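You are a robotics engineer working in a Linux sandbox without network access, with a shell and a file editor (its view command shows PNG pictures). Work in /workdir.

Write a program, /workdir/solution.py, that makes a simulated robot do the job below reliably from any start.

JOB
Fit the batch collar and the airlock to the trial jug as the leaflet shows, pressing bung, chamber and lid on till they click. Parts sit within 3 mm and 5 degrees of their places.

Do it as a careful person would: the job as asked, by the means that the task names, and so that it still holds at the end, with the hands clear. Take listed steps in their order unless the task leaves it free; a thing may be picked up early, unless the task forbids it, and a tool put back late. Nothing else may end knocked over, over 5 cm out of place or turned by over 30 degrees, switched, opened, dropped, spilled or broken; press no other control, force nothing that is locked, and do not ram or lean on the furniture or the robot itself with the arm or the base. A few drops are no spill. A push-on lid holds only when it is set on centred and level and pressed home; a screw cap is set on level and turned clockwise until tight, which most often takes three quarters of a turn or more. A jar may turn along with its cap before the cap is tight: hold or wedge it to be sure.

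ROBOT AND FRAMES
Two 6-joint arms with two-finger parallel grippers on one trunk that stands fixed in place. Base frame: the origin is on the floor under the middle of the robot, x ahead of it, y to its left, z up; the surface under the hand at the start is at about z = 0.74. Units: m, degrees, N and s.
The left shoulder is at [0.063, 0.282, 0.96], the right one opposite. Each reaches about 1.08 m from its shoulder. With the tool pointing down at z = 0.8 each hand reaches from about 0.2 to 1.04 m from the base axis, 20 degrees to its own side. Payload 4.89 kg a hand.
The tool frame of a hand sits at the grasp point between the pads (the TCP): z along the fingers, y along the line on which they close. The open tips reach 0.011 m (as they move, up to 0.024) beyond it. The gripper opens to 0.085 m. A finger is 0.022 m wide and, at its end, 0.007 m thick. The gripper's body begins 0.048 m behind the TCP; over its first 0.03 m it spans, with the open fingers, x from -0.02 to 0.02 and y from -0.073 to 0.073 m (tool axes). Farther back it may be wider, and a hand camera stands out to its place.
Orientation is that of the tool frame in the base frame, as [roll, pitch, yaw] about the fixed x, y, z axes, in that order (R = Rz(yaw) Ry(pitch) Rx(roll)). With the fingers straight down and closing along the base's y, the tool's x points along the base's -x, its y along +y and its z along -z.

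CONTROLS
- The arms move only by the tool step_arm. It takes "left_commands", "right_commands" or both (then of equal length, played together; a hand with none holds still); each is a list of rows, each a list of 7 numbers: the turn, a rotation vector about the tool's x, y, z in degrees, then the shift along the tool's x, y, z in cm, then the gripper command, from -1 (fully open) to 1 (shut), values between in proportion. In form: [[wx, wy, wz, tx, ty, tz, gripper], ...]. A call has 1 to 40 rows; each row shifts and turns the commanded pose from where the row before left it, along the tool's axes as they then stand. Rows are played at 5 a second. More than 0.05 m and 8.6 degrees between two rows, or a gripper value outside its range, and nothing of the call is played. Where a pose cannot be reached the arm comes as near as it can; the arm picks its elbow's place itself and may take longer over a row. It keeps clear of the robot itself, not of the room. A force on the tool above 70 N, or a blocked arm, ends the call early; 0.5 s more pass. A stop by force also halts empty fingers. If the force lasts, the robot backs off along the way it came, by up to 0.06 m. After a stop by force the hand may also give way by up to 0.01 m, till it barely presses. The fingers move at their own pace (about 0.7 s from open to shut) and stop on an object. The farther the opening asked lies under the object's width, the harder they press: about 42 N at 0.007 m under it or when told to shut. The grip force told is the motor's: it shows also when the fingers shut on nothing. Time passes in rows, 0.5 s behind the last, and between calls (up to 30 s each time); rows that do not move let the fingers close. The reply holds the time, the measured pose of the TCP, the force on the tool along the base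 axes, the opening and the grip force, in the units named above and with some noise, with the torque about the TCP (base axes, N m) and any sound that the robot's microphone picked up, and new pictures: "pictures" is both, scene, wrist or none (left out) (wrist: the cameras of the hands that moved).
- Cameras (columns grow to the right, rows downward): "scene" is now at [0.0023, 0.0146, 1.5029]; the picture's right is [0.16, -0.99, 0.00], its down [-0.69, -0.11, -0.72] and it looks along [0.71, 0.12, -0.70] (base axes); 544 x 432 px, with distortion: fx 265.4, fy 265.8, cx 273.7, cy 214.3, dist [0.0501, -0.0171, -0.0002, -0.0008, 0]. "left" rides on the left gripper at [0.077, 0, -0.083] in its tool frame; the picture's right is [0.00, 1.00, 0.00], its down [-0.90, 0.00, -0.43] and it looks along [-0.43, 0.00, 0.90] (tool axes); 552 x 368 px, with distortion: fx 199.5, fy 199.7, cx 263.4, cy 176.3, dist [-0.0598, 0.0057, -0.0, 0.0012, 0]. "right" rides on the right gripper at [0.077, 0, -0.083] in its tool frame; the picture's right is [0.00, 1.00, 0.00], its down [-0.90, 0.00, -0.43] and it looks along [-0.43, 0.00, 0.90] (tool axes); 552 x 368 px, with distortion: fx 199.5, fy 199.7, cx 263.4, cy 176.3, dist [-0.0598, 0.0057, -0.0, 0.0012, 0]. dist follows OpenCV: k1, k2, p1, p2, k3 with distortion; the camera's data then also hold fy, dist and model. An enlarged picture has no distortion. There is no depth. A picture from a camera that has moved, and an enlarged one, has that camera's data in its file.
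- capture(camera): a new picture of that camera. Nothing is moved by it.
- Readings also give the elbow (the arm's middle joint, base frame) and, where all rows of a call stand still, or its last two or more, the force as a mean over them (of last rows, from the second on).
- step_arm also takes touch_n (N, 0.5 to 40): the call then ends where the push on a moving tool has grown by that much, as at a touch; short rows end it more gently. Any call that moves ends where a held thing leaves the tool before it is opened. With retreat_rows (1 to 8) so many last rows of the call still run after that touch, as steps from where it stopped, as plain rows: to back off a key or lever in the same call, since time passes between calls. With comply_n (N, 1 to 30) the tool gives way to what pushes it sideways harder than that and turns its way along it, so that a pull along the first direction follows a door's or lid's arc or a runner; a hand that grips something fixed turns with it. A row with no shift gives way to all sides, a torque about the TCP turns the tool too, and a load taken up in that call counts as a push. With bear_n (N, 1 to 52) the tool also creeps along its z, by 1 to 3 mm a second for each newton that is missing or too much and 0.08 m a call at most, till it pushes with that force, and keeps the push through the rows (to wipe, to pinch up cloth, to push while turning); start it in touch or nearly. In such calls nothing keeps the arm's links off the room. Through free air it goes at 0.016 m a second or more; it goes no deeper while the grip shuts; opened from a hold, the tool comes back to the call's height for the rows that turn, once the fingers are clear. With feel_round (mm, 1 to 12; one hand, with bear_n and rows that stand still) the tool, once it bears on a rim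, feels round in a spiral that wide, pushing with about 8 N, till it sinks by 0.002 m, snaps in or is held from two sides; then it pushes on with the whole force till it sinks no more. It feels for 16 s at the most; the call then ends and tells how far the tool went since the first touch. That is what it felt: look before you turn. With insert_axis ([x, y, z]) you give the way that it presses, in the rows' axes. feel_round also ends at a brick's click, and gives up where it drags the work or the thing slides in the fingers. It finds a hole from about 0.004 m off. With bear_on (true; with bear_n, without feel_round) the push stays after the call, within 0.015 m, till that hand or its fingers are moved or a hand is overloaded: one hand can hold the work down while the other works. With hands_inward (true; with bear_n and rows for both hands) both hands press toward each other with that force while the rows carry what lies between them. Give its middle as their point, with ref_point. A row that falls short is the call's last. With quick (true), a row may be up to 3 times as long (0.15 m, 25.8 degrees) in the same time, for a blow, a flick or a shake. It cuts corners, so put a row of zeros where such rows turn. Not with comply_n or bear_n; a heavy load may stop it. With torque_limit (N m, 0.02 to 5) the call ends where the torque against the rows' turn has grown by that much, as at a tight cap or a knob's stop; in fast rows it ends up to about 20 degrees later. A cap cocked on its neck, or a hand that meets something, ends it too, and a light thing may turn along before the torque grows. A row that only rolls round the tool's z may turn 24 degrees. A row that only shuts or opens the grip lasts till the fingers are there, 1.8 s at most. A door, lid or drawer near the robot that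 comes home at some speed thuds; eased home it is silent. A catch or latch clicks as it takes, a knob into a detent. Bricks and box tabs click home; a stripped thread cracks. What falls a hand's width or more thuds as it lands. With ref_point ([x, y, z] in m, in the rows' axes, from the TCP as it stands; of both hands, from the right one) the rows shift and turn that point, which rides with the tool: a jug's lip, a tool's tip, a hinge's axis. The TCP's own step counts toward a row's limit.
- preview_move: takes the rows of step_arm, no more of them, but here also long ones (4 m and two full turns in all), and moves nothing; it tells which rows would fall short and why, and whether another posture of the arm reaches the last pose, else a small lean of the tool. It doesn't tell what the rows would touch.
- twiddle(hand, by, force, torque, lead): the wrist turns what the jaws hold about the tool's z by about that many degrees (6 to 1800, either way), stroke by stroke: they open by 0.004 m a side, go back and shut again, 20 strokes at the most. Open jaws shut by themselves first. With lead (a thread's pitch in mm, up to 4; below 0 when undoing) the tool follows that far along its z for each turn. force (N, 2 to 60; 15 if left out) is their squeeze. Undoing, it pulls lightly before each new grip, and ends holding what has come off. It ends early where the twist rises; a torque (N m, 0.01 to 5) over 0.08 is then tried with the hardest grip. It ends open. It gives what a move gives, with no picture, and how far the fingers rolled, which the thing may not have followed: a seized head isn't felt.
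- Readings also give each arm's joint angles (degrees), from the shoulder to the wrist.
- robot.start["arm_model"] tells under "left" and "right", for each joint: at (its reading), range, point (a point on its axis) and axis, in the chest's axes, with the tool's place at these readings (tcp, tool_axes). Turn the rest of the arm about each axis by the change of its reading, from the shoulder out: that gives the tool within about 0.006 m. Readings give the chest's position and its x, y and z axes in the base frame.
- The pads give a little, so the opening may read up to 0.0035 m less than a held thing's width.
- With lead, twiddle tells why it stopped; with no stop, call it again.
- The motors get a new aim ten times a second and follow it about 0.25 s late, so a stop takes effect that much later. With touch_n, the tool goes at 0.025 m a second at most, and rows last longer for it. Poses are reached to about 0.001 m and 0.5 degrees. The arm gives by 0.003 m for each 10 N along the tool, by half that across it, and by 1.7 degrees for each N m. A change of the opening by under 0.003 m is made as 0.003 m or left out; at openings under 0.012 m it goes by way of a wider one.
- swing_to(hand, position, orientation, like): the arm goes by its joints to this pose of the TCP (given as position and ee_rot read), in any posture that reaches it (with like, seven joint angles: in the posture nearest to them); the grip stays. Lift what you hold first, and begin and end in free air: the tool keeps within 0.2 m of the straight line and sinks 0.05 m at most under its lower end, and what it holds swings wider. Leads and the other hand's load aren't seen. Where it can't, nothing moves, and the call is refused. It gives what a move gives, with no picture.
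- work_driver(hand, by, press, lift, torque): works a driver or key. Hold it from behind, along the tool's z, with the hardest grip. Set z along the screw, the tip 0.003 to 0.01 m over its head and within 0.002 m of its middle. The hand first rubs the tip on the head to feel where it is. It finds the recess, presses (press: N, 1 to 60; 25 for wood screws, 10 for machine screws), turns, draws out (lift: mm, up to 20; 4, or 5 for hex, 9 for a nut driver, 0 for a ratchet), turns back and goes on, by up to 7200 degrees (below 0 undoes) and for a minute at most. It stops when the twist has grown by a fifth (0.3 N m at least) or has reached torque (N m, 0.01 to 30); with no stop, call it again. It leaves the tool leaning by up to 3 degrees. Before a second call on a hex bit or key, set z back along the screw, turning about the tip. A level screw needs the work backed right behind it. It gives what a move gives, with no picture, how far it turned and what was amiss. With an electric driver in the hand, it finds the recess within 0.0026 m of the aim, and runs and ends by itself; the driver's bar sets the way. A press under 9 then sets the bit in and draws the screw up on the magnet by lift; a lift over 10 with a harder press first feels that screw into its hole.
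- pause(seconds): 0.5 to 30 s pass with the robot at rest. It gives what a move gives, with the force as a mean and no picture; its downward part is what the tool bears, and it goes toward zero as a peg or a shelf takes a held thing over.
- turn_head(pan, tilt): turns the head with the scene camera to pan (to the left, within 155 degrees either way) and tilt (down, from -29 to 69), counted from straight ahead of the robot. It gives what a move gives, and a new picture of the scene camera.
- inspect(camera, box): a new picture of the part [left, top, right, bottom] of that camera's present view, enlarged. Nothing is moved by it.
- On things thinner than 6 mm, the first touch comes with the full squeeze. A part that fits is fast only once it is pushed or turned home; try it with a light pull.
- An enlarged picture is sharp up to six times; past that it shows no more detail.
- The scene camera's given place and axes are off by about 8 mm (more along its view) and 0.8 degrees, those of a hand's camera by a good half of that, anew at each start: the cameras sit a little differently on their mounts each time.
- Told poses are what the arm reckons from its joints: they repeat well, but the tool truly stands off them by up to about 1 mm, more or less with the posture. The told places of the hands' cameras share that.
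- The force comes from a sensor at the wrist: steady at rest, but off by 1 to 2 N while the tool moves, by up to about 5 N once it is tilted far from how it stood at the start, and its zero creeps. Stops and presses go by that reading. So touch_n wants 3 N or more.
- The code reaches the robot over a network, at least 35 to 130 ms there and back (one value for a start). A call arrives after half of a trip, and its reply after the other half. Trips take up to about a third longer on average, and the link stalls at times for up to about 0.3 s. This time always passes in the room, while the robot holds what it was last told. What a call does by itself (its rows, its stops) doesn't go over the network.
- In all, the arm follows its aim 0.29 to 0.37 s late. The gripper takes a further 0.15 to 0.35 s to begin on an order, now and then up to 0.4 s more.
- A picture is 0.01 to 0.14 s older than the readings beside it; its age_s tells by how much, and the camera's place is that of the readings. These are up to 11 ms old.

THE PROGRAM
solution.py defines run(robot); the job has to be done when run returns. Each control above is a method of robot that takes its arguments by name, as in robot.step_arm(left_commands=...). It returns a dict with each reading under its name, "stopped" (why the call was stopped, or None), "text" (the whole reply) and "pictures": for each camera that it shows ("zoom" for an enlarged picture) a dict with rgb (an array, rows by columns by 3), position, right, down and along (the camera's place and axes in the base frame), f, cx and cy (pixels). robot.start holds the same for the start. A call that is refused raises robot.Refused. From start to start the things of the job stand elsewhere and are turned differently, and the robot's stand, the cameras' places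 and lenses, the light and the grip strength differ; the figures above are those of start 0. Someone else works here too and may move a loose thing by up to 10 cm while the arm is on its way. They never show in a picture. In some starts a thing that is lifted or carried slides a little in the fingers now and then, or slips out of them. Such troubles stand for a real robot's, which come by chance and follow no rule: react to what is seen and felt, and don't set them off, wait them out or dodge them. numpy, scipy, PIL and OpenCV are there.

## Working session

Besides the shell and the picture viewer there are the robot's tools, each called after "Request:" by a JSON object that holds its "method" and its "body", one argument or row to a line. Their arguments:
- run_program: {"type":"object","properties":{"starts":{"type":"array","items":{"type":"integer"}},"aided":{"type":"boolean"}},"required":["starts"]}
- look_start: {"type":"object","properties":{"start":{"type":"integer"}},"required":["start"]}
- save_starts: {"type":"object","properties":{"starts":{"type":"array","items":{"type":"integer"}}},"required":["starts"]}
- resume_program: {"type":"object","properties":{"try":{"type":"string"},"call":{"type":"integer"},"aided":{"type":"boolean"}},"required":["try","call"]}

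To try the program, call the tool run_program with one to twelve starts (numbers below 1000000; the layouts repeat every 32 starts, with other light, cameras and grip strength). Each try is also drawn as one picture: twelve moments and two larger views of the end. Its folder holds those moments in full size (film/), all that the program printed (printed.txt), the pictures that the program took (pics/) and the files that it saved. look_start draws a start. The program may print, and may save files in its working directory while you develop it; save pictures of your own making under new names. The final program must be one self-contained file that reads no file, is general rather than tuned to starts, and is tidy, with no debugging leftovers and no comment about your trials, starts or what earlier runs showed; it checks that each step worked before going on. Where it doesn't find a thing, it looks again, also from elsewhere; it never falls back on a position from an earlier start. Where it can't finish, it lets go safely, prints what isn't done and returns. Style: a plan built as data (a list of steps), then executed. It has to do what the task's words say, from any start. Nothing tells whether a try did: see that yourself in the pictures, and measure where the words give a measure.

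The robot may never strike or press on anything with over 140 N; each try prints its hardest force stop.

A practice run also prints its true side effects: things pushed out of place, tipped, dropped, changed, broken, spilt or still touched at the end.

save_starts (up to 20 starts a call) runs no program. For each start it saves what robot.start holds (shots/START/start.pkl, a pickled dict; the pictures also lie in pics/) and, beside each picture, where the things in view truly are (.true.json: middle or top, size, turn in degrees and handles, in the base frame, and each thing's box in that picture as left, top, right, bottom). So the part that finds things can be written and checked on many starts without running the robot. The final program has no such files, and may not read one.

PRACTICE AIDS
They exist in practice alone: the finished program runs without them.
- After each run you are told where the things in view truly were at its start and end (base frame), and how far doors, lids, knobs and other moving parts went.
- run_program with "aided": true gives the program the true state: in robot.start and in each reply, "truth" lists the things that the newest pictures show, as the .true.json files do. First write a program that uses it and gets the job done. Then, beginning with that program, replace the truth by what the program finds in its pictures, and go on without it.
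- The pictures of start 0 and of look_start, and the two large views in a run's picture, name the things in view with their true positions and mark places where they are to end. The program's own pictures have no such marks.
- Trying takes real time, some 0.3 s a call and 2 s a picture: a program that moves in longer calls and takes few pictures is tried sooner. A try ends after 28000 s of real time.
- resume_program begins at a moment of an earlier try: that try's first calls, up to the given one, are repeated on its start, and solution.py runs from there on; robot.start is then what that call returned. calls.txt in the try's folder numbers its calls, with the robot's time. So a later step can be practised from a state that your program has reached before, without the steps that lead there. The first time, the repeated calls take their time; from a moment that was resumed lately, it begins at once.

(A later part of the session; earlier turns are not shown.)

```bash
cd /workdir && cat src/02_vision.py src/03_measure.py
```

```text
# ---------------------------------------------------------------- pictures

class Camera:
    """A camera's place, axes (right, down, along) and lens."""

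    def __init__(self, pose, picture, size):
        self.pose, self.size = pose, size
        self.focal = np.array([picture["f"], picture.get("fy", picture["f"])])
        self.centre = np.array([picture["cx"], picture["cy"]])
        self.dist = picture.get("dist")

    def project(self, points):
        local = (np.asarray(points) - self.pose.at) @ self.pose.axes
        xy = local[..., :2] / np.maximum(local[..., 2:], 1e-4)
        if self.dist is not None:
            k1, k2, p1, p2, k3 = self.dist
            x, y = xy[..., 0], xy[..., 1]
            r2 = np.minimum(x * x + y * y, 5.0)
            gain = 1 + r2 * (k1 + r2 * (k2 + r2 * k3))
            xy = np.stack([x * gain + 2 * p1 * x * y + p2 * (r2 + 2 * x * x),
                           y * gain + p1 * (r2 + 2 * y * y) + 2 * p2 * x * y], -1)
        return xy * self.focal + self.centre

    def rays(self, pixels):
        """The directions in which these pixels look."""
        xy = ((pixels - self.centre) / self.focal).reshape(-1, 1, 2)
        if self.dist is not None:
            xy = cv2.undistortPoints(xy, np.eye(3), np.array(self.dist, float))
        return unit(np.insert(xy.reshape(pixels.shape), 2, 1, axis=-1)) @ self.pose.axes.T

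    def shows(self, pixels, border=0):
        return ((pixels >= border) & (pixels <= np.array(self.size) - 1 - border)).all(-1)

    def scale(self, point):
        """Pixels to a metre at that point."""
        return self.focal[0] / max((point - self.pose.at) @ self.pose.axes[:, 2], 1e-3)


def corrected(pose, offset):
    return pose.carrying(Pose(offset[:3], turn(offset[3:])))


def ramp(value, low, high):
    return np.clip((value - low) / (high - low), 0, 1)


def sample(image, pixels):
    return cv2.remap(image.astype(np.float32, copy=False), pixels.astype(np.float32), None,
                     cv2.INTER_LINEAR, borderMode=cv2.BORDER_REPLICATE)


class View(Camera):
    """A picture, its colours told relative to the table top's."""

    def __init__(self, pose, picture, table_tint=None):
        super().__init__(pose, picture, picture["rgb"].shape[1::-1])
        self.hidden = np.zeros(self.size[::-1], bool)
        self.rgb = cv2.GaussianBlur(picture["rgb"].astype(np.float32), (0, 0), 0.8)
        log = np.log(self.rgb + 6)
        self.light, self.pale = log[..., 1], log.min(-1)
        tint = np.stack([log[..., 0] - log[..., 1], log[..., 2] - log[..., 1]], -1)
        self.table_tint = self.teal_of(tint) if table_tint is None else table_tint
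        self.red, self.blue = np.moveaxis((tint - self.table_tint).astype(np.float32), -1, 0)

    def teal_of(self, tint):
        teal = ((np.abs(tint[..., 0] + 0.55) < 0.33) & (np.abs(tint[..., 1] - 0.07) < 0.18)
                & (self.light > 3.7))
        return np.median(tint[teal], 0) if teal.any() else np.array([-0.42, 0.08])

    def table(self):
        return (np.abs(self.red) < 0.11) & (np.abs(self.blue) < 0.075) & (self.light > 3.3) & ~self.hidden

    def hide(self, centres, radii):
        """Mark the pixels behind these balls as showing nothing of the bench."""
        offsets = centres - self.pose.at
        rays = self.rays(lattice([0, 0], self.size, 4).swapaxes(0, 1))
        behind = (rays @ offsets.T > np.sqrt(np.maximum(dot(offsets, offsets) - radii ** 2, 0))).any(-1)
        self.hidden |= cv2.resize(behind.astype(np.uint8), self.size) > 0

    def likeness(self, thing):
        """For each pixel, from 0 to 1, how much its colour is that thing's."""
        red, blue = self.red - 0.42, self.blue + 0.085
        strength, hue = np.hypot(red, blue), np.degrees(np.arctan2(blue, red))
        if thing is BELL:
            tinted = ramp(self.blue, 0.05, 0.12) * ramp(self.red, 0.3, 0.15) * ramp(self.light, 3, 3.4)
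            glare = (self.rgb[..., 2] > 220) & (self.red < 0.27)
            core = ndimage.binary_opening(tinted > 0.5, iterations=2)
            glare = ndimage.binary_propagation(glare & ndimage.binary_dilation(core, iterations=4), mask=glare)
            return np.maximum(tinted, glare)
        if thing is CHAMBER:
            table = self.table()
            level = np.median(self.light[table]) if table.any() else self.light.mean()
            return (ramp(self.red, 0.1, 0.25) * ramp(strength, 0.4, 0.25)
                    * ramp(self.light - level, -0.1, 0.15))
        low, high = {COLLAR: (-115, -55), BUNG: (-50, -12), LID: (-16, 20), JUG: (-90, 20)}[thing]
        return (ramp(strength, 0.15, 0.35) * ramp(hue, low - 5, low + 5)
                * ramp(hue, high + 5, high - 5))


# ---------------------------------------------------------------- outlines

@dataclass
class Edges:
    """Points of a model that show as edges, the way out in the picture, and the image that tells each."""
    points: np.ndarray
    normals: np.ndarray
    cues: np.ndarray = 0

    def __post_init__(self):
        self.cues = np.broadcast_to(self.cues, len(self.points))

    def only(self, keep):
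        return Edges(self.points[keep], self.normals[keep], self.cues[keep])

    def clear_of(self, camera, clouds, margin):
        pixels = camera.project(self.points)
        return self.only(np.all([depth_in(camera, cloud, pixels) < -margin for cloud in clouds]
                                + [np.ones(len(pixels), bool)], 0))

    def read(self, images, pixels):
        """Each edge's own image at its row of pixels."""
        return np.choose(self.cues[:, None], [sample(image, pixels) for image in images])

    @staticmethod
    def joined(several):
        return Edges(*map(np.concatenate, zip(*((e.points, e.normals, e.cues) for e in several))))


def hull_of(camera, cloud):
    pixels = camera.project(cloud)
    corners = cv2.convexHull(pixels.astype(np.float32), returnPoints=False)[:, 0]
    return cloud[corners], pixels[corners]


def depth_in(camera, cloud, pixels):
    """How many pixels each of these lies inside the outline of a convex cloud."""
    _, corners = hull_of(camera, cloud)
    normals = unit(np.roll(corners, -1, 0) - corners)[:, ::-1] * [1, -1]
    return ((corners * normals).sum(1) - pixels @ normals.T).min(1)


def outline(camera, clouds, spacing=5.0):
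    """The edges of the joint outline of convex clouds."""
    found = []
    for cloud in clouds:
        points, pixels = hull_of(camera, cloud)
        sides = np.roll(pixels, -1, 0) - pixels
        ends = np.concatenate([[0], np.cumsum(np.linalg.norm(sides, axis=1))])
        along = np.linspace(0, ends[-1], int(np.clip(ends[-1] / spacing, 24, 200)), endpoint=False)
        side = np.searchsorted(ends, along, "right") - 1
        share = ((along - ends[side]) / np.diff(ends)[side])[:, None]
        edges = Edges(points[side] * (1 - share) + np.roll(points, -1, 0)[side] * share,
                      unit(sides[side])[:, ::-1] * [1, -1])
        found.append(edges.clear_of(camera, [rest for rest in clouds if rest is not cloud], 1))
    return Edges.joined(found)


def circle(camera, place, radius, height, outward=0, upward=0, near=-1.0):
    """The edges of a circle round an axis whose outside lies outward or upward of it.

    Only that arc is kept which faces the camera by more than near, from -1 to 1.
    """
    points = place.ring(radius, height, int(np.clip(radius * 3000, 24, 72)))
    out, pixels = unit(points - place.point(height)), camera.project(points)
    normals = unit(np.roll(pixels, -1, 0) - np.roll(pixels, 1, 0))[:, ::-1] * [1, -1]
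    outside = camera.project(points + 0.001 * (outward * out + upward * place.axis)) - pixels
    edges = Edges(points, normals * np.sign((outside * normals).sum(1))[:, None])
    return edges.only(out @ sideways(camera, place) >= near)


def sideways(camera, place):
    """The direction from an axis to a camera."""
    to_camera = camera.pose.at - place.foot
    return unit(to_camera - (to_camera @ place.axis) * place.axis)


def find_edges(view, inside, edges, reach):
    """Along each normal, the pixel where the inside ends, and how plain that edge is."""
    pixels = view.project(edges.points)
    steps = np.arange(-reach - 3, reach + 3.01, 0.5)
    lines = pixels[:, None] + steps[None, :, None] * edges.normals[:, None]
    within, colour = edges.read(inside, lines), sample(view.rgb, lines)
    fall = (within[:, :-12] - within[:, 12:] + within[:, 3:-9] - within[:, 9:-3]) / 2
    change = np.linalg.norm(np.sqrt(colour[:, 4:-8]) - np.sqrt(colour[:, 8:-4]), axis=-1)
    score = (np.maximum(fall, 0) + 0.02) * np.sqrt(change) * (1 - 0.4 * (steps[6:-6] / reach) ** 2)
    best = score.argmax(1)
    rows = np.arange(len(best))
    window = colour[rows[:, None], best[:, None] + np.arange(13)]
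    inner, outer = window[:, :2].mean(1, keepdims=True), window[:, -2:].mean(1, keepdims=True)
    share = ((window - outer) * (inner - outer)).sum(-1) / (((inner - outer) ** 2).sum(-1) + 1e-6)
    offset = steps[best + 6] + np.clip(share, 0, 1).sum(1) * 0.5 - 3.25
    found = pixels + offset[:, None] * edges.normals
    return found, ramp(score[rows, best], 0.03, 0.3) * view.shows(found, 3)


def fit_edges(view, inside, model, spread, reach):
    """Fit a model's values, zero give or take spread, to the edges in a picture.

    model(values) gives its edges and a function from other values to their pixels.
    Returns the values and the share of the edges that the picture bears out.
    """
    values = np.zeros(len(spread))
    for span in (reach, reach, max(reach / 2, 3), max(reach / 4, 3), 3, 3):
        edges, pixels_at = model(values)
        if len(edges.points) < 8:
            return values, 0.0
        found, weight = find_edges(view, inside, edges, np.ceil(span))
        for _ in range(5):
            pixels = pixels_at(values)
            miss = ((found - pixels) * edges.normals).sum(1)
            slope = np.column_stack([((pixels_at(values + 0.01 * step) - pixels) * edges.normals).sum(1)
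                                     for step in np.diag(spread)]) / 0.01
            trust = weight / (1 + (2.2 * miss / span) ** 2) ** 2 / max(1.5, span / 5) ** 2
            values = values + spread * np.linalg.solve(
                slope.T @ (trust[:, None] * slope) + np.eye(len(spread)),
                slope.T @ (trust * miss) - values / spread)
    seen = view.shows(pixels, 3)
    return values, ((np.abs(miss) < 1.8) & (weight > 0.3)).sum() / max(seen.sum(), len(seen) / 2)


def moved(place, pivot, frame, values):
    """A place shifted, and turned about a pivot, along the axes of a frame."""
    rotation = turn(frame @ values[3:])
    return Place(pivot + frame @ values[:3] + rotation @ (place.foot - pivot), rotation @ place.axis)


def fit_place(view, inside, edges_of, place, pivot, frame, spread, reach):
    """The place near the given one where edges_of(place) meets the picture's edges."""
    def model(values):
        edges = edges_of(moved(place, pivot, frame, values))
        arms = (edges.points - pivot - frame @ values[:3]) @ turn(frame @ values[3:])
        return edges, lambda v: view.project(pivot + frame @ v[:3] + arms @ turn(frame @ v[3:]).T)

    spread = np.concatenate([spread[:3], np.radians(spread[3:])])
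    values, quality = fit_edges(view, inside, model, spread, max(3, reach * view.scale(pivot)))
    return moved(place, pivot, frame, values), quality


def seek_place(view, inside, edges_of, place, pivot, frame, spans):
    """The place that meets the edges best within spans: along the frame's axes, and about its y."""
    edges, best = edges_of(place), (-np.inf, None)
    if len(edges.points) < 8:
        return place
    spans, steps = np.array(spans, float), np.array([0.001, 0.001, 0.001, 2.0])
    counts = np.round(spans / steps)
    step = max(2.0, 0.0009 * view.scale(pivot)) * edges.normals[:, None]
    shifts = lattice(-counts[:3], counts[:3], 1).reshape(-1, 3) * steps[:3]
    for tilt in np.arange(-counts[3], counts[3] + 1) * steps[3]:
        points = pivot + (edges.points - pivot) @ turn(frame[:, 1] * np.radians(tilt)).T
        pixels = view.project(points[:, None] + shifts @ frame.T)
        fall = np.clip(edges.read(inside, pixels - step) - edges.read(inside, pixels + step), -0.1, 0.4)
        score = (fall.mean(0) - 0.03 * ((shifts / np.maximum(spans[:3], 0.001)) ** 2).sum(1)
                 - 0.03 * (tilt / max(spans[3], 1)) ** 2)
        if score.max() > best[0]:
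            best = score.max(), np.r_[shifts[score.argmax()], 0, np.radians(tilt), 0]
    return moved(place, pivot, frame, best[1])


def silhouette(camera, clouds, shrink=1):
    mask = np.zeros((camera.size[1] // shrink, camera.size[0] // shrink), np.uint8)
    for cloud in clouds:
        corners = np.clip((hull_of(camera, cloud)[1] + 0.5) / shrink - 0.5, -4000, 4000)
        cv2.fillConvexPoly(mask, np.round(corners * 8).astype(np.int32), 1, shift=3)
    return mask


def best_shift(inside, mask, rim, reach, shrink):
    """The shift in pixels that fills a mask best and leaves its rim empty, and that contrast."""
    small = cv2.resize(inside, mask.shape[::-1], interpolation=cv2.INTER_AREA)
    rim, reach = max(1, round(rim / shrink)), max(1, round(reach / shrink))
    border = cv2.dilate(mask, np.ones((2 * rim + 1, 2 * rim + 1))) - mask
    if not mask.any() or not border.any():
        return np.zeros(2), 0.0
    left, top, width, height = cv2.boundingRect(mask + border)
    kernel = (mask / mask.sum() - border / border.sum())[top:top + height, left:left + width]
    padded = np.pad(small, reach)[top:top + height + 2 * reach, left:left + width + 2 * reach]
    _, contrast, _, at = cv2.minMaxLoc(cv2.matchTemplate(padded, kernel.astype(np.float32),
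                                                         cv2.TM_CCORR))
    return (np.array(at) - reach) * shrink, contrast


def level_shift(camera, point, pixels):
    """The level shift of a point that moves it by so many pixels."""
    ray = camera.rays(camera.project(point) + pixels)
    return camera.pose.at + ray * (point - camera.pose.at)[2] / min(ray[2], -0.05) - point


# ---------------------------------------------------------------- measuring

GLARE = 5.0


def pad_cloud(side, opening):
    """The corners of a finger's rubber pad, in the tool frame."""
    tip, arc = tip_reach(opening), np.linspace(0, np.pi / 2, 7)
    corner = np.column_stack([PAD_WIDTH / 2 - PAD_CORNER * (1 - np.cos(arc)),
                              tip - PAD_CORNER * (1 - np.sin(arc))])
    half = np.vstack([corner, [PAD_WIDTH / 2, tip - PAD_LENGTH]])
    face = np.vstack([half, half * [-1, 1]])
    return np.vstack([np.insert(face, 1, side * (opening / 2 + depth), axis=1)
                      for depth in (0, PAD_RUBBER)])


def calibrate(picture, table_tint):
    """Where a hand's camera truly sits in the tool frame, by a picture of the open fingers."""
    view = View(CAMERA_MOUNT, picture, table_tint)
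    finger = (0.5 * ramp(view.red, 0.1, 0.3) - np.minimum(view.light, 4.9)).astype(np.float32)
    pads = [pad_cloud(side, FULL_OPENING) for side in (-1, 1)]

    def pad_edges(pad):
        edges = outline(view, [pad], 2.5)
        return edges.only(edges.points[:, 2] > pad[:, 2].min() + 0.004)

    def pixels_at(points, offset):
        return Camera(corrected(CAMERA_MOUNT, offset), picture, view.size).project(points)

    shifts = np.stack(np.meshgrid(*[np.arange(-50, 51, 2.0)] * 2), -1).reshape(-1, 1, 2)
    points, targets = [], []
    for pad in pads:
        edges = pad_edges(pad)
        pixels = view.project(edges.points) + shifts
        fall = sample(finger, pixels - 3 * edges.normals) - sample(finger, pixels + 3 * edges.normals)
        points.append(edges.points)
        targets.append(pixels[np.clip(fall, -0.5, 0.5).mean(1).argmax()])
    points, targets = np.vstack(points), np.vstack(targets)
    rough = least_squares(lambda v: (pixels_at(points, np.r_[v, 0, 0, 0]) - targets).ravel(),
                          np.zeros(3), x_scale=0.001).x
    rough = np.r_[rough, 0, 0, 0]

    def model(values):
        view.pose = corrected(CAMERA_MOUNT, rough + values)
        edges = Edges.joined([pad_edges(pad) for pad in pads])
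        return edges, lambda v: pixels_at(edges.points, rough + v)

    values, quality = fit_edges(view, [finger], model, np.array([0.003] * 3 + [0.008] * 3), 8)
    return corrected(CAMERA_MOUNT, rough + values), quality


def filled(likeness):
    return np.maximum(likeness, ndimage.binary_fill_holes(likeness > 0.5)).astype(np.float32)


def lying_axes(part):
    dip = np.radians(-6.9 if part is BUNG else 0)
    return [np.cos(dip) * heading(yaw) - np.sin(dip) * UP for yaw in range(0, 360, 15)]


def resting_axes(part):
    """The ways a part may rest on the table that differ in their outline."""
    lying = lying_axes(part)
    return {CHAMBER: lying + [-UP], BUNG: [UP, -UP] + lying}.get(part, [UP] + lying[:12])


def locate(view, part, near, reach, axes):
    """The place of a part that rests within reach of a point, near one of these axes, or None."""
    inside, scale = filled(view.likeness(part)), view.scale(near)
    shrink = int(np.clip(scale / 1200, 1, 4))

    def matched(place, span):
        mask = silhouette(view, part.clouds(place), shrink)
        shift, contrast = best_shift(inside, mask, 0.004 * scale, span * scale, shrink)
        return contrast, Place(place.foot + level_shift(view, part.middle(place), shift), place.axis)

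    rough = sorted((matched(part.resting(near, axis), reach) for axis in axes),
                   key=lambda match: -match[0])
    best, best_quality = None, 0.68
    for contrast, place in rough[:4]:
        if contrast < max(0.3, rough[0][0] - 0.15):
            break
        place = matched(place, 0.005)[1]
        swing = 8 if abs(place.axis[2]) < 0.5 else 0.1
        place, quality = fit_place(view, [inside], lambda p: outline(view, part.clouds(p)), place,
                                   part.middle(place), np.eye(3),
                                   [0.004, 0.004, 0.0007, 0.3, 0.3, swing], 0.004)
        if quality > best_quality:
            best, best_quality = place, quality
    return best


def hollowness(view, part, place):
    """How unevenly a part's upper end is shaded: hardly at all where it is flat."""
    points = np.array([place.ring(r, part.height) for r in np.linspace(0.3, 1, 8) * (part.radius - 0.0025)])
    shade = np.log(sample(view.rgb.sum(-1), view.project(points)) + 10).ravel()
    ramps = np.insert((points - place.point(part.height)).reshape(-1, 3), 0, 1, axis=1)
    return np.ptp(np.percentile(shade - ramps @ np.linalg.lstsq(ramps, shade, rcond=1e-6)[0], [10, 90]))


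def fill_line(view, place):
    return Edges.joined([circle(view, place, CHAMBER.radius, FILL_LINE + side * 0.0004, upward=-side, near=0.35)
                         for side in (-1, 1)])


def measure_held(view, tool, opening, part, place):
    """The place of a part that the fingers hold near the given one, and how plainly it shows."""
    closing, squash = tool.axes[:, 1], max(1 - opening / BUNG_SPAN, 0) * (part is BUNG)
    pads = [tool.point(pad_cloud(side, opening)) for side in (-1, 1)]

    def edges_of(place):
        def squashed(points):
            return points - squash * np.outer((points - place.foot) @ closing, closing)

        sides = outline(view, [squashed(cloud) for cloud in part.clouds(place)]).clear_of(view, pads, 3)
        heights = (sides.points - place.foot) @ place.axis
        if part is CHAMBER:
            beyond = view.project(sides.points) + 0.003 * view.scale(place.foot) * sides.normals
            sides = sides.only((heights < FILL_LINE + 0.003) | (sample(view.pale, beyond[None])[0] < GLARE))
        if part is LID:
            sides = sides.only(heights < part.height - 0.002)
        mark = fill_line(view, place) if part is CHAMBER else circle(view, place, part.face, part.height, 1)
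        return Edges.joined([sides, Edges(squashed(mark.points), mark.normals, 1)])

    def fitted(inside):
        pivot = place.point(np.clip((tool.point([0, 0, 0.012]) - place.foot) @ place.axis, 0, part.height))
        found = seek_place(view, inside, edges_of, place, pivot, tool.axes, [0.014, 0, 0.014, 22])
        return fit_place(view, inside, edges_of, found, pivot, tool.axes,
                         [0.002, 0.0007, 0.002, 0.3, 3, 0.3], 0.0015)

    if part is CHAMBER:
        milky = np.median(view.pale[silhouette(view, part.clouds(place)) > 0])
        return fitted([-2 * np.abs(view.pale - milky), 2 * view.pale])
    through_wall = 5 * np.minimum(view.blue - view.red / 4, 0.05) * (part is BELL)
    colour = filled(view.likeness(part)) + through_wall
    lit, shaded = fitted([colour, view.pale]), fitted([colour, -view.pale])
    return lit if lit[1] + 0.1 > shaded[1] else shaded


def marks(view, thing, place):
    """The edges by which a thing of the jug's stack is known from above."""
    if thing is JUG:
        rim = outline(view, FLANGE.clouds(place))
        rim = rim.only((rim.points - place.foot) @ sideways(view, place) > -0.006)
        return Edges.joined([rim, circle(view, place, NECK_RADIUS, FLANGE.height, -1, near=0.2)])
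    if thing is BUNG:
        return Edges.joined([circle(view, place, BUNG_FACE, BUNG.height, 1),
                             circle(view, place, BUNG_HOLE, BUNG.height, -1)])
    if thing is CHAMBER:
        return Edges.joined([circle(view, place, CHAMBER.radius, CHAMBER.height, 1),
                             circle(view, place, CHAMBER_BORE, CHAMBER.height, -1), fill_line(view, place)])
    if thing is BELL:
        return circle(view, place, BELL.face, BELL.height, 1)
    return outline(view, thing.clouds(place))


def measure_stacked(view, thing, place, reach, screens=()):
    """The place of an upright thing within reach of the given one, and how plainly it shows."""
    def edges_of(place):
        return marks(view, thing, place).clear_of(view, screens, 5)

    if thing in (JUG, CHAMBER):
        inside = 2 * view.pale
    elif thing is BELL:
        face = silhouette(view, [place.ring(0.007, thing.height)]) * view.likeness(thing) > 0.9
        if not face.any():
            return place, 0.0
        inside = ramp(np.linalg.norm(np.log((view.rgb + 6) / (np.median(view.rgb[face], 0) + 6)), axis=-1), 0.4, 0)
    else:
        inside = view.likeness(thing) * (view.light - 3 if thing is BUNG else 1)
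    inside, pivot = [inside], place.point(thing.height)
    place = seek_place(view, inside, edges_of, place, pivot, np.eye(3), [reach, reach, 0, 0])
    return fit_place(view, inside, edges_of, place, pivot, np.eye(3),
                     [0.002, 0.002, 0.0006, 0.3, 0.3, 0.01], 0.0012)
```

```bash
cd /workdir && cat dev/hooks.py dev/resume.py dev/load.py dev/ed.py dev/lg.sh dev/ev.sh dev/t_syn.py; ls runs | tail -30
```

```text
# ================= DEV HOOKS
import pickle as _pk, traceback as _tb, time as _time
np.set_printoptions(precision=4, suppress=True, linewidth=200)
_S = dict(n=0, truth={}, fitter=None, calls=0)
def log(*a):
    with open('log.txt', 'a') as f: print(*a, file=f)
def _truth(r):
    t = r.get('truth')
    if t is None: return {}
    if isinstance(t, dict): t = t.get('things', t)
    return {x['name']: x for x in t}
class _Robot:
    def __init__(s, r): s._r = r; s.start = r.start; s.Refused = r.Refused; _S['truth'].update(_truth(r.start))
    def __getattr__(s, name):
        def call(**kw):
            r = getattr(s._r, name)(**kw); _S['calls'] += 1; _S['truth'].update(_truth(r)); _S['now'] = _truth(r)
            if name == 'step_arm':
                for h in HANDS:
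                    if h + '_commands' in kw:
                        extra = [l[:150] for l in r['text'].split('\n') if not l.startswith(('left', 'right', 't:', 'chest', 'head', 'stopped'))]
                        log(f"   #{_S['calls']} t{r['t']} {h[0]} n{len(kw[h+'_commands'])}", {k: v for k, v in kw.items() if 'commands' not in k} or '', r[h + '_position'], r[h + '_ee_rot'], 'F', r[h + '_contact_force'], 'M', r[h + '_ft_torque'], 'o', r[h + '_opening'], r[h + '_grip_force'], extra or '', (r['stopped'] or '').replace('the force on the tool changed by as much as was asked', 'TOUCH').split('; the commanded')[0])
            return r
        return call
_view = Rig.view
def _view2(self, hand, picture):
    v = _view(self, hand, picture); _S['n'] += 1; who = [f.name for f in _tb.extract_stack()[:-1] if f.name not in ('look', 'w', 'look_at')][-1]
    v.name = f"v{_S['n']:02d}_{who}"; log(f"  #{_S['calls']} VIEW", v.name, hand)
    load = self.loads[hand]
    _pk.dump(dict(pic=picture, hand=hand, tool=(self.pose(hand).at, self.pose(hand).axes), mount=(self.mounts[hand].at, self.mounts[hand].axes), tint=self.tints[hand], opening=self.opening(hand),
                  load=load and (load.part.name, load.place.foot, load.place.axis), places={t.name: (p.foot, p.axis) for t, p in self.bench.places.items()}, fitted=[t.name for t in self.bench.fitted], truth=_S.get('now'), hidden=np.packbits(v.hidden)), open(v.name + '.pkl', 'wb'))
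    return v
Rig.view = _view2
def _short(x):
    if isinstance(x, (Step,)): return x.part.name
    if isinstance(x, Shape): return x.name
    if isinstance(x, Place): return f"P{x.foot}{np.round(x.axis,3)}"
    if isinstance(x, Grasp): return f"G({x.hand} lean{x.lean} hold{x.hold} roll{np.degrees(np.arcsin(x.pose.axes[2,1])):.0f} c{x.cost:.1f} {'lay'+str(x.laying.at) if x.laying else ''})"
    if isinstance(x, Drag): return f'Drag({x.hand} {x.pose.at} z{x.pose.axes[:,2]} by{x.shift} c{x.cost:.1f})'
    if isinstance(x, Pose): return f"T{x.at}"
    if isinstance(x, View): return getattr(x, 'name', 'view')
    if isinstance(x, (Fitter, dict, Bench)): return ''
    if isinstance(x, list) and len(x) > 3: return ''
    if isinstance(x, (tuple, list)): return ' '.join(map(_short, x))
    if isinstance(x, np.ndarray) and x.ndim > 1: return ''
    if isinstance(x, float): return f'{x:.4g}'
    return str(x)[:70]
def _trace(owner, name):
    f = getattr(owner, name) if owner else globals()[name]
    def w(*a, **k):
        t = _time.process_time()
        if owner: log('>', name, _short(a))
        try: r = f(*a, **k)
        except Exception as e: log('!', name, type(e).__name__, e); raise
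        if r is not None or not owner: log('<', name, '' if owner else _short(a), '->', _short(r), f'{_time.process_time()-t:.1f}s')
        return r
    setattr(owner, name, w) if owner else globals().__setitem__(name, w)
for _n in ('fit', 'survey', 'find', 'choose_grasp', 'pick', 'lay_down', 'line_up', 'enter', 'press', 'ease', 'let_go', 'offset', 'check', 'press_from_above', 'tell_ends', 'slide', 'centre', 'withdraw'):
    if hasattr(Fitter, _n): _trace(Fitter, _n)
for _n in ('calibrate', 'best_way', 'hollowness', 'locate', 'measure_held', 'measure_stacked'):
    if _n in globals(): _trace(None, _n)
_run = run
_init = Setback.__init__
def _init2(self, *a):
    Exception.__init__(self, *a); log('SETBACK', *a); _S['setbacks'].append(f"#{_S['calls']} {a[0]}"[:70])
Setback.__init__ = _init2; _S['setbacks'] = []
_check = Fitter.check
def _check2(self, step):
    try: return _check(self, step)
    finally: log('   TRUE', [(n.split()[1], t['centre'], t['tilt'], t['foot_top_z']) for n, t in (_S.get('now') or {}).items() if n in (JUG.name, step.part.name)])
Fitter.check = _check2
def run(robot):
    try: _run(_Robot(robot)); print(_S['calls'], 'calls;', '; '.join(_S['setbacks'])[:500])
    except Exception: print(_tb.format_exc()[-900:])

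def _run(robot):
    robot.start = dict(robot.start, pictures={h: robot.capture(camera=h)['pictures'][h] for h in HANDS})
    robot.capture(camera='scene')
    f = Fitter(robot); b = f.bench
    n = 1 + max([k for k, p in enumerate(PARTS) if p.name in _S['truth'] and _S['truth'][p.name]['centre'][2] > 0.9], default=-1)
    b.fitted = list(PARTS[:n]); f.survey()
    for s in PLAN[:n]: b.put(s.part, Place(b.places[JUG].point(s.seat), UP))
    for step in PLAN[n:n + 1]: f.fit(step)
    f.withdraw()
import glob,pickle,sys,os,json
import numpy as np
np.set_printoptions(precision=4,suppress=True,linewidth=180)
exec(compile(''.join(open(f).read() for f in sorted(glob.glob('/workdir/src/*.py'))),'/workdir/dev/all.py','exec'))
open('/workdir/dev/all.py','w').write(''.join(open(f).read() for f in sorted(glob.glob('/workdir/src/*.py'))))
L=lambda f: pickle.load(open(f,'rb'))
def draw(img,view,pts,col=(0,255,0)):
    for u in view.project(pts): cv2.circle(img,(int(round(u[0]*8)),int(round(u[1]*8))),6,col,-1,cv2.LINE_AA,3)
def sheet(ims,cols,W=552,name='/workdir/dev/m.png'):
    H=W*2//3; out=[]
    for im in ims:
        s=min(W/im.shape[1],H/im.shape[0]); im=cv2.resize(im,None,fx=s,fy=s,interpolation=cv2.INTER_AREA); c=np.zeros((H,W,3),np.uint8); c[:im.shape[0],:im.shape[1]]=im[:H,:W]; out.append(c)
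    while len(out)%cols: out.append(np.zeros((H,W,3),np.uint8))
    cv2.imwrite(name,np.vstack([np.hstack(out[i:i+cols]) for i in range(0,len(out),cols)])[...,::-1])
BYNAME={p.name:p for p in PARTS+(JUG,)}
def V(f):
    if not f.endswith('.pkl'): f=glob.glob(f+'*.pkl')[0]
    d=L(f); tool=Pose(*d['tool']); v=View(tool.carrying(Pose(*d['mount'])),d['pic'],d['tint']); v.d=d; v.tool=tool; v.raw=d['pic']['rgb'].copy(); v.file=f
    v.hidden=np.unpackbits(d['hidden'])[:v.hidden.size].reshape(v.hidden.shape)>0
    v.places={BYNAME[n]:Place(*p) for n,p in d['places'].items()}; v.fitted=[BYNAME[n] for n in d['fitted']]
    v.load=d['load'] and Load(BYNAME[d['load'][0]],Place(*d['load'][1:]),None); return v
def trueJ(v):
    p=v.places[JUG].foot; return np.array([np.round((p[0]-.04)/.05)*.05+.04,np.round(p[1]/.05)*.05,TABLE])
def hmap(b,k=6,pts=(),name='/workdir/dev/m.png'):
    s=b.gaps<0; h=np.where(s.any(-1),s.shape[2]-np.argmax(s[...,::-1],-1),0)
    im=cv2.applyColorMap((h*9).astype(np.uint8),cv2.COLORMAP_TURBO); im[(h==0)&b.top]=(60,60,60); im=cv2.resize(im,None,fx=k,fy=k,interpolation=cv2.INTER_NEAREST)
    for p in pts: cv2.circle(im,(int((p[1]-BENCH_LOW[1])/CELL*k+k/2),int((p[0]-BENCH_LOW[0])/CELL*k+k/2)),2,(255,255,255),-1)
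    if name: cv2.imwrite(name,im)
    return im,h
def leafpts(t):
    f=heading(t['yaw']-90); s=heading(t['yaw']); c=np.array([*t['centre'][:2],TABLE])+.0965*f
    return np.array([c-d*f+w*s+h*UP for d,h in zip(LEAFLET_DEPTHS,LEAFLET_HEIGHTS) for w in np.linspace(-.21,.21,22)])
def bench_at(run,n):
    "bench as at view n of a run"
    fs=sorted(glob.glob(f'runs/{run}/v*.pkl'),key=lambda f:int(os.path.basename(f)[1:].split('_')[0]))[:n]
    sv=[V(f) for f in fs if 'survey' in f][-8:]; v=V(fs[-1]); b=Bench(); b.fitted=list(v.fitted)
    b.places={t:p for t,p in v.places.items() if t is JUG or t in b.fitted}
    b.chart(sv,[p for p in PARTS if p not in b.fitted]); return b
def sub(f,a,b):
    import glob
    f=glob.glob('/workdir/src/'+f+'*')[0] if not '/' in f else f
    s=open(f).read(); assert s.count(a)==1,(f,a,s.count(a)); open(f,'w').write(s.replace(a,b,1))
def between(f,a,z,b):
    import glob
    f=glob.glob('/workdir/src/'+f+'*')[0] if not '/' in f else f
    s=open(f).read(); assert s.count(a)==1,(f,a,s.count(a)); i=s.index(a); k=s.index(z,i) if z else len(s); open(f,'w').write(s[:i]+b+s[k:])
#!/bin/sh
# lg.sh run from to
awk -v a=$2 -v b=$3 '{ if (match($0,/#[0-9]+/)) n=substr($0,RSTART+1,RLENGTH-1)+0; if (n>=a && n<=b) print }' /workdir/runs/$1/log.txt | sed 's/ M \[[^]]*\]//' | cut -c1-${4:-260}
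#!/bin/sh
# events only
dev/lg.sh $1 $2 $3 ${4:-210} | grep -v '^   #\|VIEW v[0-9]*_survey\|^> \(choose\|let_go\|ease\|check\|offset\|pick\|line_up\)\|^! \|< calibrate\|< line_up\|VIEW' | sed "s/'size': \[[^]]*\], //; s/'name': '[^']*', //"
src=open('/workdir/dev/t_plan.py').read().split('if 1:')[0]; exec(src)
def synth(seed):
    r=np.random.default_rng(seed); J=np.array([r.choice([.79,.79,.79,.74,.74,.84,.69,.64]),r.choice([-.15,-.15,-.1,-.1,-.05,0,.05]),TABLE])
    c=lattice(BENCH_LOW,BENCH_HIGH,CELL); b=Bench(); d=c-J
    b.top=(d[:,:,0,0]>-.48)&(d[:,:,0,0]<.225)&(d[:,:,0,1]>-.29); S=np.zeros(c.shape[:3],bool); ST=b.stands=S.copy()
    def box(x,y,hx,hy,h): return (abs(d[...,0]-x)<hx)&(abs(d[...,1]-y)<hy)&(d[...,2]<h)
    S|=box(-.05,.16,.028,.038,.032)|box(-.05,.51,.03,.085,.05)|box(-.05,.46,.022,.022,.22)|box(-.05,.56,.016,.016,.265)|box(-.02,.68,.04,.08,.07)|box(.03,.5,.015,.025,.02)
    for cen,yaw in ((J+[r.uniform(-.31,-.225),r.uniform(.13,.32),0],r.uniform(-12,14)),(J+[-.28,.82,0],0)):
        dep=0.0965-(c-cen)@heading(yaw); bey=abs((c-cen)@heading(yaw+90))-.21
        roof=np.max([np.interp(dep+s,LEAFLET_DEPTHS,LEAFLET_HEIGHTS,-1,-1) for s in (-.005,0,.005)],0); ST|=(d[...,2]<roof+.003)&(bey<.004)
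    b.solid=S; b.note(JUG,JUG.resting(J,UP))
    for p in PARTS:
        while 1:
            xy=J+[r.uniform(-.21,.2),r.uniform(-.21,.32),0]
            if not .105<np.linalg.norm(xy-J)<.33 or xy[0]>1.005: continue
            pl=p.resting(xy,heading(r.uniform(0,360)) if p is CHAMBER else UP)
            if b.gap(np.vstack(p.clouds(pl))).min()>(0.0 if p is CHAMBER else 0.012) and b.gap(p.middle(pl)[None])[0]>p.radius: break
        b.put(p,pl)
    return b
if __name__=='x' and len(sys.argv)>2:
  for s in range(int(sys.argv[1]),int(sys.argv[2])):
    b=synth(s); t=time.time(); out=plan_all(b); print(s,f'{time.time()-t:.1f}s',out,flush=True)
015_start15
016_start0
016_start14
016_start5
016_start8
017_start0
017_start14
017_start5
017_start8
018_start33
018_start38
018_start40
018_start42
018_start43
018_start44
018_start45
018_start47
019_start33
020_start33
021_start32
021_start34
021_start35
021_start36
021_start37
021_start39
021_start41
021_start42
021_start46
022_start34
023_start35
```

```bash
cd /workdir && grep -n "slide" runs/022_start34/log.txt | head; awk '/^> slide/{p=1} /^> find/{p=0} p' runs/022_start34/log.txt | sed 's/ M \[[^]]*\]//' | cut -c1-220 | head -70; grep -n "best_way\|locate" runs/022_start34/log.txt | cut -c1-250
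```

```text
31:> slide  airlock chamber Drag(left [0.9805 0.0305 0.796 ] z[ 0.6983 -0.2542 -0.6691] by[-0.06    0.0529 -0.    ] c8.4)
35:! slide Setback the left hand found no clear way
41:> slide  airlock chamber Drag(left [0.9832 0.03   0.7971] z[ 0.6983 -0.2542 -0.6691] by[-0.0602  0.0527 -0.    ] c8.4)
> slide  airlock chamber Drag(left [0.9805 0.0305 0.796 ] z[ 0.6983 -0.2542 -0.6691] by[-0.06    0.0529 -0.    ] c8.4)
   #25 t158.8 l n2  [0.4808, 0.4226, 1.1975] [-179.9, 0.2, 179.8] F [0.4, -0.1, 0.0] o 0.0 40.0  
   #26 t163.1 r n18  [0.4803, -0.4214, 1.1971] [179.7, 0.2, -180.0] F [0.3, 0.0, 0.4] o 0.0851 0.0  
SETBACK the left hand found no clear way
! slide Setback the left hand found no clear way
> slide  airlock chamber Drag(left [0.9832 0.03   0.7971] z[ 0.6983 -0.2542 -0.6691] by[-0.0602  0.0527 -0.    ] c8.4)
   #29 t172.8 r n19  [0.4816, -0.4224, 1.2004] [-180.0, 0.1, -179.9] F [0.1, -0.2, 0.3] o 0.0851 0.0  
   #30 t179.3 l n28  [0.9826, 0.0297, 0.8427] [-179.8, 48.0, 160.1] F [-0.6, -0.2, -0.2] o 0.0 39.8  
   #31 t182.0 l n10 {'touch_n': 5} [0.9827, 0.0296, 0.8033] [-179.8, 47.9, 160.1] F [-0.6, 0.0, 0.1] o 0.0 39.8  
   #32 t183.4 l n3  [0.9827, 0.0298, 0.802] [-179.8, 47.9, 160.1] F [-0.5, 0.1, 0.0] o 0.0 40.3  
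   #33 t184.7 l n3  [0.9826, 0.0298, 0.8011] [-179.8, 47.9, 160.1] F [-0.6, -0.3, 0.1] o 0.0 40.3  
   #34 t186.0 l n3  [0.9826, 0.0297, 0.8] [-179.8, 47.9, 160.1] F [-0.6, 0.1, 0.1] o 0.0 40.3  
   #35 t187.3 l n3  [0.9826, 0.0297, 0.7999] [-179.8, 47.9, 160.1] F [-0.7, 0.0, 0.1] o 0.0 40.8  
   #36 t188.6 l n3  [0.9826, 0.0297, 0.7996] [-179.8, 48.0, 160.1] F [-0.6, -0.2, 1.5] o 0.0 40.2  
   #37 t189.9 l n3  [0.9824, 0.0296, 0.7995] [-179.8, 48.0, 160.1] F [-0.7, -0.3, 3.0] o 0.0 40.4  
   #38 t191.2 l n3  [0.9822, 0.0295, 0.7993] [-179.8, 48.1, 160.1] F [-0.9, -0.4, 4.3] o 0.0 40.8  
   #39 t196.1 l n21 {'touch_n': 20} [0.9215, 0.0823, 0.7972] [-179.8, 47.9, 160.1] F [-0.5, 0.0, -0.3] o 0.0 40.6  
   #40 t198.2 l n7  [0.9218, 0.0824, 0.8426] [-179.8, 47.9, 160.1] F [-0.8, -0.2, -0.6] o 0.0 40.1  
25:< locate v09_find airlock chamber [0.8    0.01   0.7578] 0.11  -> None 0.1s
29:< locate v10_find airlock chamber [1.01   0.01   0.7578] 0.11  -> P[ 1.0592 -0.0323  0.7567][-0.75   0.661 -0.002] 0.1s
30:< best_way  airlock chamber -> Drag(left [0.9805 0.0305 0.796 ] z[ 0.6983 -0.2542 -0.6691] by[-0.06    0.0529 -0.    ] c8.4) 0.2s
39:< locate v11_find airlock chamber [ 1.0236 -0.0009  0.7566] 0.11  -> P[ 1.0593 -0.0315  0.7568][-0.753  0.659 -0.   ] 0.1s
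40:< best_way  airlock chamber -> Drag(left [0.9832 0.03   0.7971] z[ 0.6983 -0.2542 -0.6691] by[-0.0602  0.0527 -0.    ] c8.4) 0.2s
58:< locate v12_find airlock chamber [0.9633 0.0525 0.7568] 0.11  -> P[ 1.034  -0.0434  0.7572][-0.728  0.685  0.001] 0.1s
59:< best_way  airlock chamber -> G(left lean55 hold0.082 roll-16 c5.4 ) 0.2s
64:< locate v13_pick airlock chamber [ 0.9994 -0.0108  0.7572] 0.012 [-0.7284  0.6852  0.0011] -> P[ 1.0337 -0.0422  0.757 ][-0.731  0.682  0.002] 0.0s
```

```bash
cd /workdir && awk '/^> slide/{p=1} /^> find/{p=0} p' runs/023_start35/log.txt | sed 's/ M \[[^]]*\]//' | cut -c1-220 | head -70; grep -n "best_way\|locate\|SETBACK" runs/023_start35/log.txt | cut -c1-250
```

```text
> slide  float bell Drag(right [ 0.7263 -0.1833  0.7859] z[-0.129   0.7319 -0.6691] by[ 0.019  -0.0777  0.    ] c4.0)
   #24 t284.5 r n2  [0.7016, -0.301, 0.9365] [-179.9, 30.1, -99.8] F [-0.4, 0.6, 0.3] o 0.0 38.5  
   #25 t287.7 r n12  [0.7256, -0.1837, 0.8305] [132.1, 0.0, -170.1] F [-1.3, 0.7, 0.8] o 0.0 38.7  
   #26 t290.2 r n9 {'touch_n': 5} [0.7266, -0.1838, 0.7902] [132.1, 0.0, -170.0] F [-1.1, 0.8, 0.7] o 0.0 38.1  
   #27 t291.6 r n3  [0.7266, -0.1838, 0.7904] [132.1, 0.0, -170.0] F [-1.2, 1.0, 0.6] o 0.0 38.4  
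   #28 t292.9 r n3  [0.7264, -0.1838, 0.7897] [132.1, 0.0, -170.0] F [-1.0, 0.7, 1.1] o 0.0 38.8  
   #29 t294.3 r n3  [0.7265, -0.1837, 0.7885] [132.1, 0.0, -170.0] F [-1.1, 0.7, 1.1] o 0.0 38.4  
   #30 t295.6 r n3  [0.7265, -0.1837, 0.7875] [132.1, 0.0, -170.0] F [-1.4, 1.0, 1.2] o 0.0 37.8  
   #31 t297.0 r n3  [0.7265, -0.1837, 0.7876] [132.1, 0.0, -170.0] F [-1.1, 0.8, 1.2] o 0.0 38.2  
   #32 t298.3 r n3  [0.7265, -0.1838, 0.7865] [132.1, 0.0, -170.0] F [-1.1, 0.8, 1.3] o 0.0 38.8  
   #33 t299.7 r n3  [0.7264, -0.1836, 0.7854] [132.1, 0.0, -170.0] F [-0.8, 0.7, 1.3] o 0.0 38.4  
   #34 t301.0 r n3  [0.7265, -0.1834, 0.7846] [132.1, 0.0, -170.0] F [-1.2, 0.8, 1.5] o 0.0 38.3  
   #35 t302.4 r n3  [0.7265, -0.1834, 0.7846] [132.1, 0.0, -170.0] F [-1.1, 0.7, 1.2] o 0.0 38.4  
   #36 t303.7 r n3  [0.7268, -0.1834, 0.7844] [132.0, 0.1, -170.0] F [-1.2, 1.2, 4.0] o 0.0 38.4  
   #37 t308.7 r n21 {'touch_n': 20} [0.7469, -0.2619, 0.783] [131.8, -0.4, -170.0] F [-1.1, 1.1, 0.6] o 0.0 37.8  
   #38 t310.8 r n7  [0.7464, -0.262, 0.828] [131.8, -0.4, -170.0] F [-0.9, 1.0, 0.3] o 0.0 38.1  
> slide  float bell Drag(right [ 0.7278 -0.2059  0.7859] z[-0.2542  0.6983 -0.6691] by[ 0.0255 -0.0758  0.    ] c3.7)
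   #146 t496.2 r n2  [0.746, -0.325, 0.9366] [179.8, 30.1, -80.4] F [-0.7, 0.8, 0.4] o 0.0 38.8  
   #147 t504.4 r n37  [0.7279, -0.2058, 0.8305] [-132.1, -0.2, 20.1] F [-1.0, 1.1, 0.6] o 0.0 39.5  
   #148 t506.9 r n9 {'touch_n': 5} [0.7278, -0.2055, 0.7908] [-131.9, 0.0, 20.1] F [-1.2, 1.5, 0.6] o 0.0 38.3  
   #149 t508.2 r n3  [0.7281, -0.2056, 0.7899] [-131.8, 0.2, 20.1] F [-1.0, 1.0, 0.6] o 0.0 38.8  
   #150 t509.6 r n3  [0.7279, -0.2057, 0.7888] [-131.8, 0.1, 20.1] F [-1.2, 1.1, 0.6] o 0.0 38.9  
   #151 t510.9 r n3  [0.7277, -0.2057, 0.7875] [-131.8, 0.1, 20.1] F [-1.2, 0.9, 0.7] o 0.0 38.6  
   #152 t512.3 r n3  [0.7278, -0.2057, 0.7876] [-131.8, 0.1, 20.1] F [-1.5, 1.2, 0.5] o 0.0 38.9  
   #153 t513.6 r n3  [0.7279, -0.2056, 0.7864] [-131.8, 0.2, 20.1] F [-1.0, 1.0, 0.7] o 0.0 38.6  
   #154 t515.0 r n3  [0.7278, -0.2058, 0.7856] [-131.8, 0.1, 20.1] F [-1.1, 1.0, 0.3] o 0.0 38.7  
   #155 t516.4 r n3  [0.7279, -0.2056, 0.7849] [-131.8, 0.1, 20.1] F [-0.9, 1.2, 0.2] o 0.0 38.7  
   #156 t517.7 r n3  [0.7279, -0.2061, 0.7842] [-131.8, 0.2, 20.1] F [-1.0, 1.7, 0.6] o 0.0 38.5  
   #157 t519.1 r n3  [0.7278, -0.2061, 0.7836] [-131.8, 0.1, 20.1] F [-1.1, 1.4, 2.1] o 0.0 38.4  
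   #158 t520.4 r n3  [0.7278, -0.2061, 0.7836] [-131.8, 0.1, 20.1] F [-1.3, 1.7, 4.0] o 0.0 38.8  
   #159 t525.4 r n21 {'touch_n': 20} [0.7542, -0.2829, 0.7825] [-131.8, 0.2, 20.1] F [-1.1, 1.4, 0.3] o 0.0 38.9  
   #160 t527.5 r n7  [0.7539, -0.2827, 0.8279] [-131.9, 0.1, 20.1] F [-1.4, 1.1, 0.3] o 0.0 38.7  
25:< locate v09_find float bell [ 0.725 -0.185  0.752] 0.11  -> P[ 0.7294 -0.1912  0.7522][-0.235  0.972  0.   ] 0.1s
29:< locate v10_tell_ends float bell [ 0.7242 -0.1698  0.7522] 0.012 [-0.2353  0.9719  0.0001] -> P[ 0.7292 -0.1913  0.7523][-0.237  0.971 -0.001] 0.0s
31:< best_way  float bell -> Drag(right [ 0.7263 -0.1833  0.7859] z[-0.129   0.7319 -0.6691] by[ 0.019  -0.0777  0.    ] c4.0) 0.6s
52:< locate v11_find float bell [ 0.743  -0.2477  0.7522] 0.11  -> P[ 0.7302 -0.2142  0.7522][-0.316  0.949 -0.   ] 0.1s
56:< locate v12_tell_ends float bell [ 0.7232 -0.1933  0.7522] 0.012 [-0.316   0.9488 -0.0004] -> P[ 0.7299 -0.2141  0.7524][-0.318  0.948 -0.002] 0.0s
58:< best_way  float bell -> G(right lean-145 hold0.022 roll8 c6.2 lay[ 0.66   -0.3351  0.7635]) 0.3s
63:< locate v13_pick float bell [ 0.7229 -0.1933  0.7523] 0.012 [-0.3182  0.948  -0.0021] -> P[ 0.7304 -0.2146  0.7527][-0.312  0.95  -0.001] 0.0s
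67:SETBACK the fingers met something beside the float bell
91:< locate v22_find float bell [ 0.715 -0.18   0.752] 0.11  -> P[ 0.7308 -0.2146  0.7521][-0.312  0.95   0.   ] 0.1s
95:< locate v23_tell_ends float bell [ 0.7239 -0.1937  0.7521] 0.012 [-0.3119  0.9501  0.0001] -> P[ 0.7298 -0.214   0.7524][-0.319  0.948 -0.002] 0.0s
97:< best_way  float bell -> G(right lean135 hold0.022 roll-8 c7.6 lay[ 0.6498 -0.32    0.7655]) 0.3s
102:< locate v24_pick float bell [ 0.7228 -0.1931  0.7523] 0.012 [-0.3189  0.9478 -0.0015] -> P[ 0.7302 -0.2142  0.753 ][-0.315  0.949 -0.004] 0.0s
106:SETBACK the fingers met something beside the float bell
130:< locate v33_find float bell [ 0.715 -0.18   0.752] 0.11  -> P[ 0.7312 -0.2144  0.7521][-0.314  0.949  0.   ] 0.1s
135:< locate v34_tell_ends float bell [ 0.7243 -0.1935  0.7521] 0.012 [-0.3139  0.9494  0.    ] -> P[ 0.7299 -0.2137  0.7523][-0.318  0.948 -0.001] 0.0s
137:< best_way  float bell -> G(right lean-145 hold0.022 roll8 c9.4 lay[ 0.66   -0.3351  0.7635]) 0.3s
142:< locate v35_pick float bell [ 0.7229 -0.1929  0.7523] 0.012 [-0.3181  0.9481 -0.0014] -> P[ 0.7301 -0.2144  0.7527][-0.313  0.95  -0.001] 0.0s
146:SETBACK the fingers met something beside the float bell
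170:< locate v44_find float bell [ 0.715 -0.18   0.752] 0.11  -> P[ 0.7311 -0.214   0.752 ][-0.313  0.95   0.   ] 0.1s
175:< locate v45_tell_ends float bell [ 0.7242 -0.1931  0.752 ] 0.012 [-0.3132  0.9497  0.0001] -> P[ 0.7296 -0.2142  0.7524][-0.318  0.948 -0.001] 0.0s
177:< best_way  float bell -> G(right lean135 hold0.022 roll-8 c10.4 lay[ 0.6498 -0.32    0.7655]) 0.3s
182:< locate v46_pick float bell [ 0.7226 -0.1933  0.7524] 0.012 [-0.3178  0.9482 -0.0014] -> P[ 0.7304 -0.2142  0.7529][-0.316  0.949 -0.004] 0.0s
186:SETBACK the fingers met something beside the float bell
210:< locate v55_find float bell [ 0.715 -0.18   0.752] 0.11  -> P[ 0.7304 -0.2143  0.7521][-0.311  0.95   0.   ] 0.1s
214:< locate v56_tell_ends float bell [ 0.7235 -0.1933  0.7521] 0.012 [-0.3114  0.9503  0.    ] -> P[ 0.7302 -0.214   0.7523][-0.319  0.948 -0.002] 0.0s
216:< best_way  float bell -> Drag(right [ 0.7278 -0.2059  0.7859] z[-0.2542  0.6983 -0.6691] by[ 0.0255 -0.0758  0.    ] c3.7) 0.8s
237:< locate v57_find float bell [ 0.7487 -0.269   0.7522] 0.11  -> P[ 0.7344 -0.2213  0.7522][-0.306  0.952  0.   ] 0.1s
241:< locate v58_tell_ends float bell [ 0.7277 -0.2003  0.7522] 0.012 [-0.3057  0.9521  0.    ] -> P[ 0.7337 -0.2212  0.7523][-0.304  0.953 -0.001] 0.0s
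243:< best_way  float bell -> G(right lean-115 hold0.022 roll16 c10.2 lay[ 0.66   -0.3139  0.7676]) 0.3s
248:< locate v59_pick float bell [ 0.727  -0.2002  0.7523] 0.012 [-0.3037  0.9528 -0.0015] -> P[ 0.7341 -0.2213  0.7528][-0.299  0.954 -0.003] 0.0s
263:< locate v60_find float bell [ 0.6604 -0.3199  0.7514] 0.11  -> P[ 0.6599 -0.3411  0.7523][-0.003  1.    -0.   ] 0.1s
267:< locate v61_tell_ends float bell [ 0.6598 -0.3191  0.7523] 0.012 [-0.0027  1.     -0.0004] -> P[ 0.66   -0.3412  0.7525][-0.002  1.    -0.002] 0.0s
269:< best_way  float bell -> G(right lean28 hold0.039 roll0 c1.0 ) 0.0s
274:< locate v62_pick float bell [ 0.66   -0.3192  0.7524] 0.012 [ 0.002  -1.      0.0024] -> P[ 0.6601 -0.2981  0.7522][ 0.001 -1.     0.003] 0.0s
```

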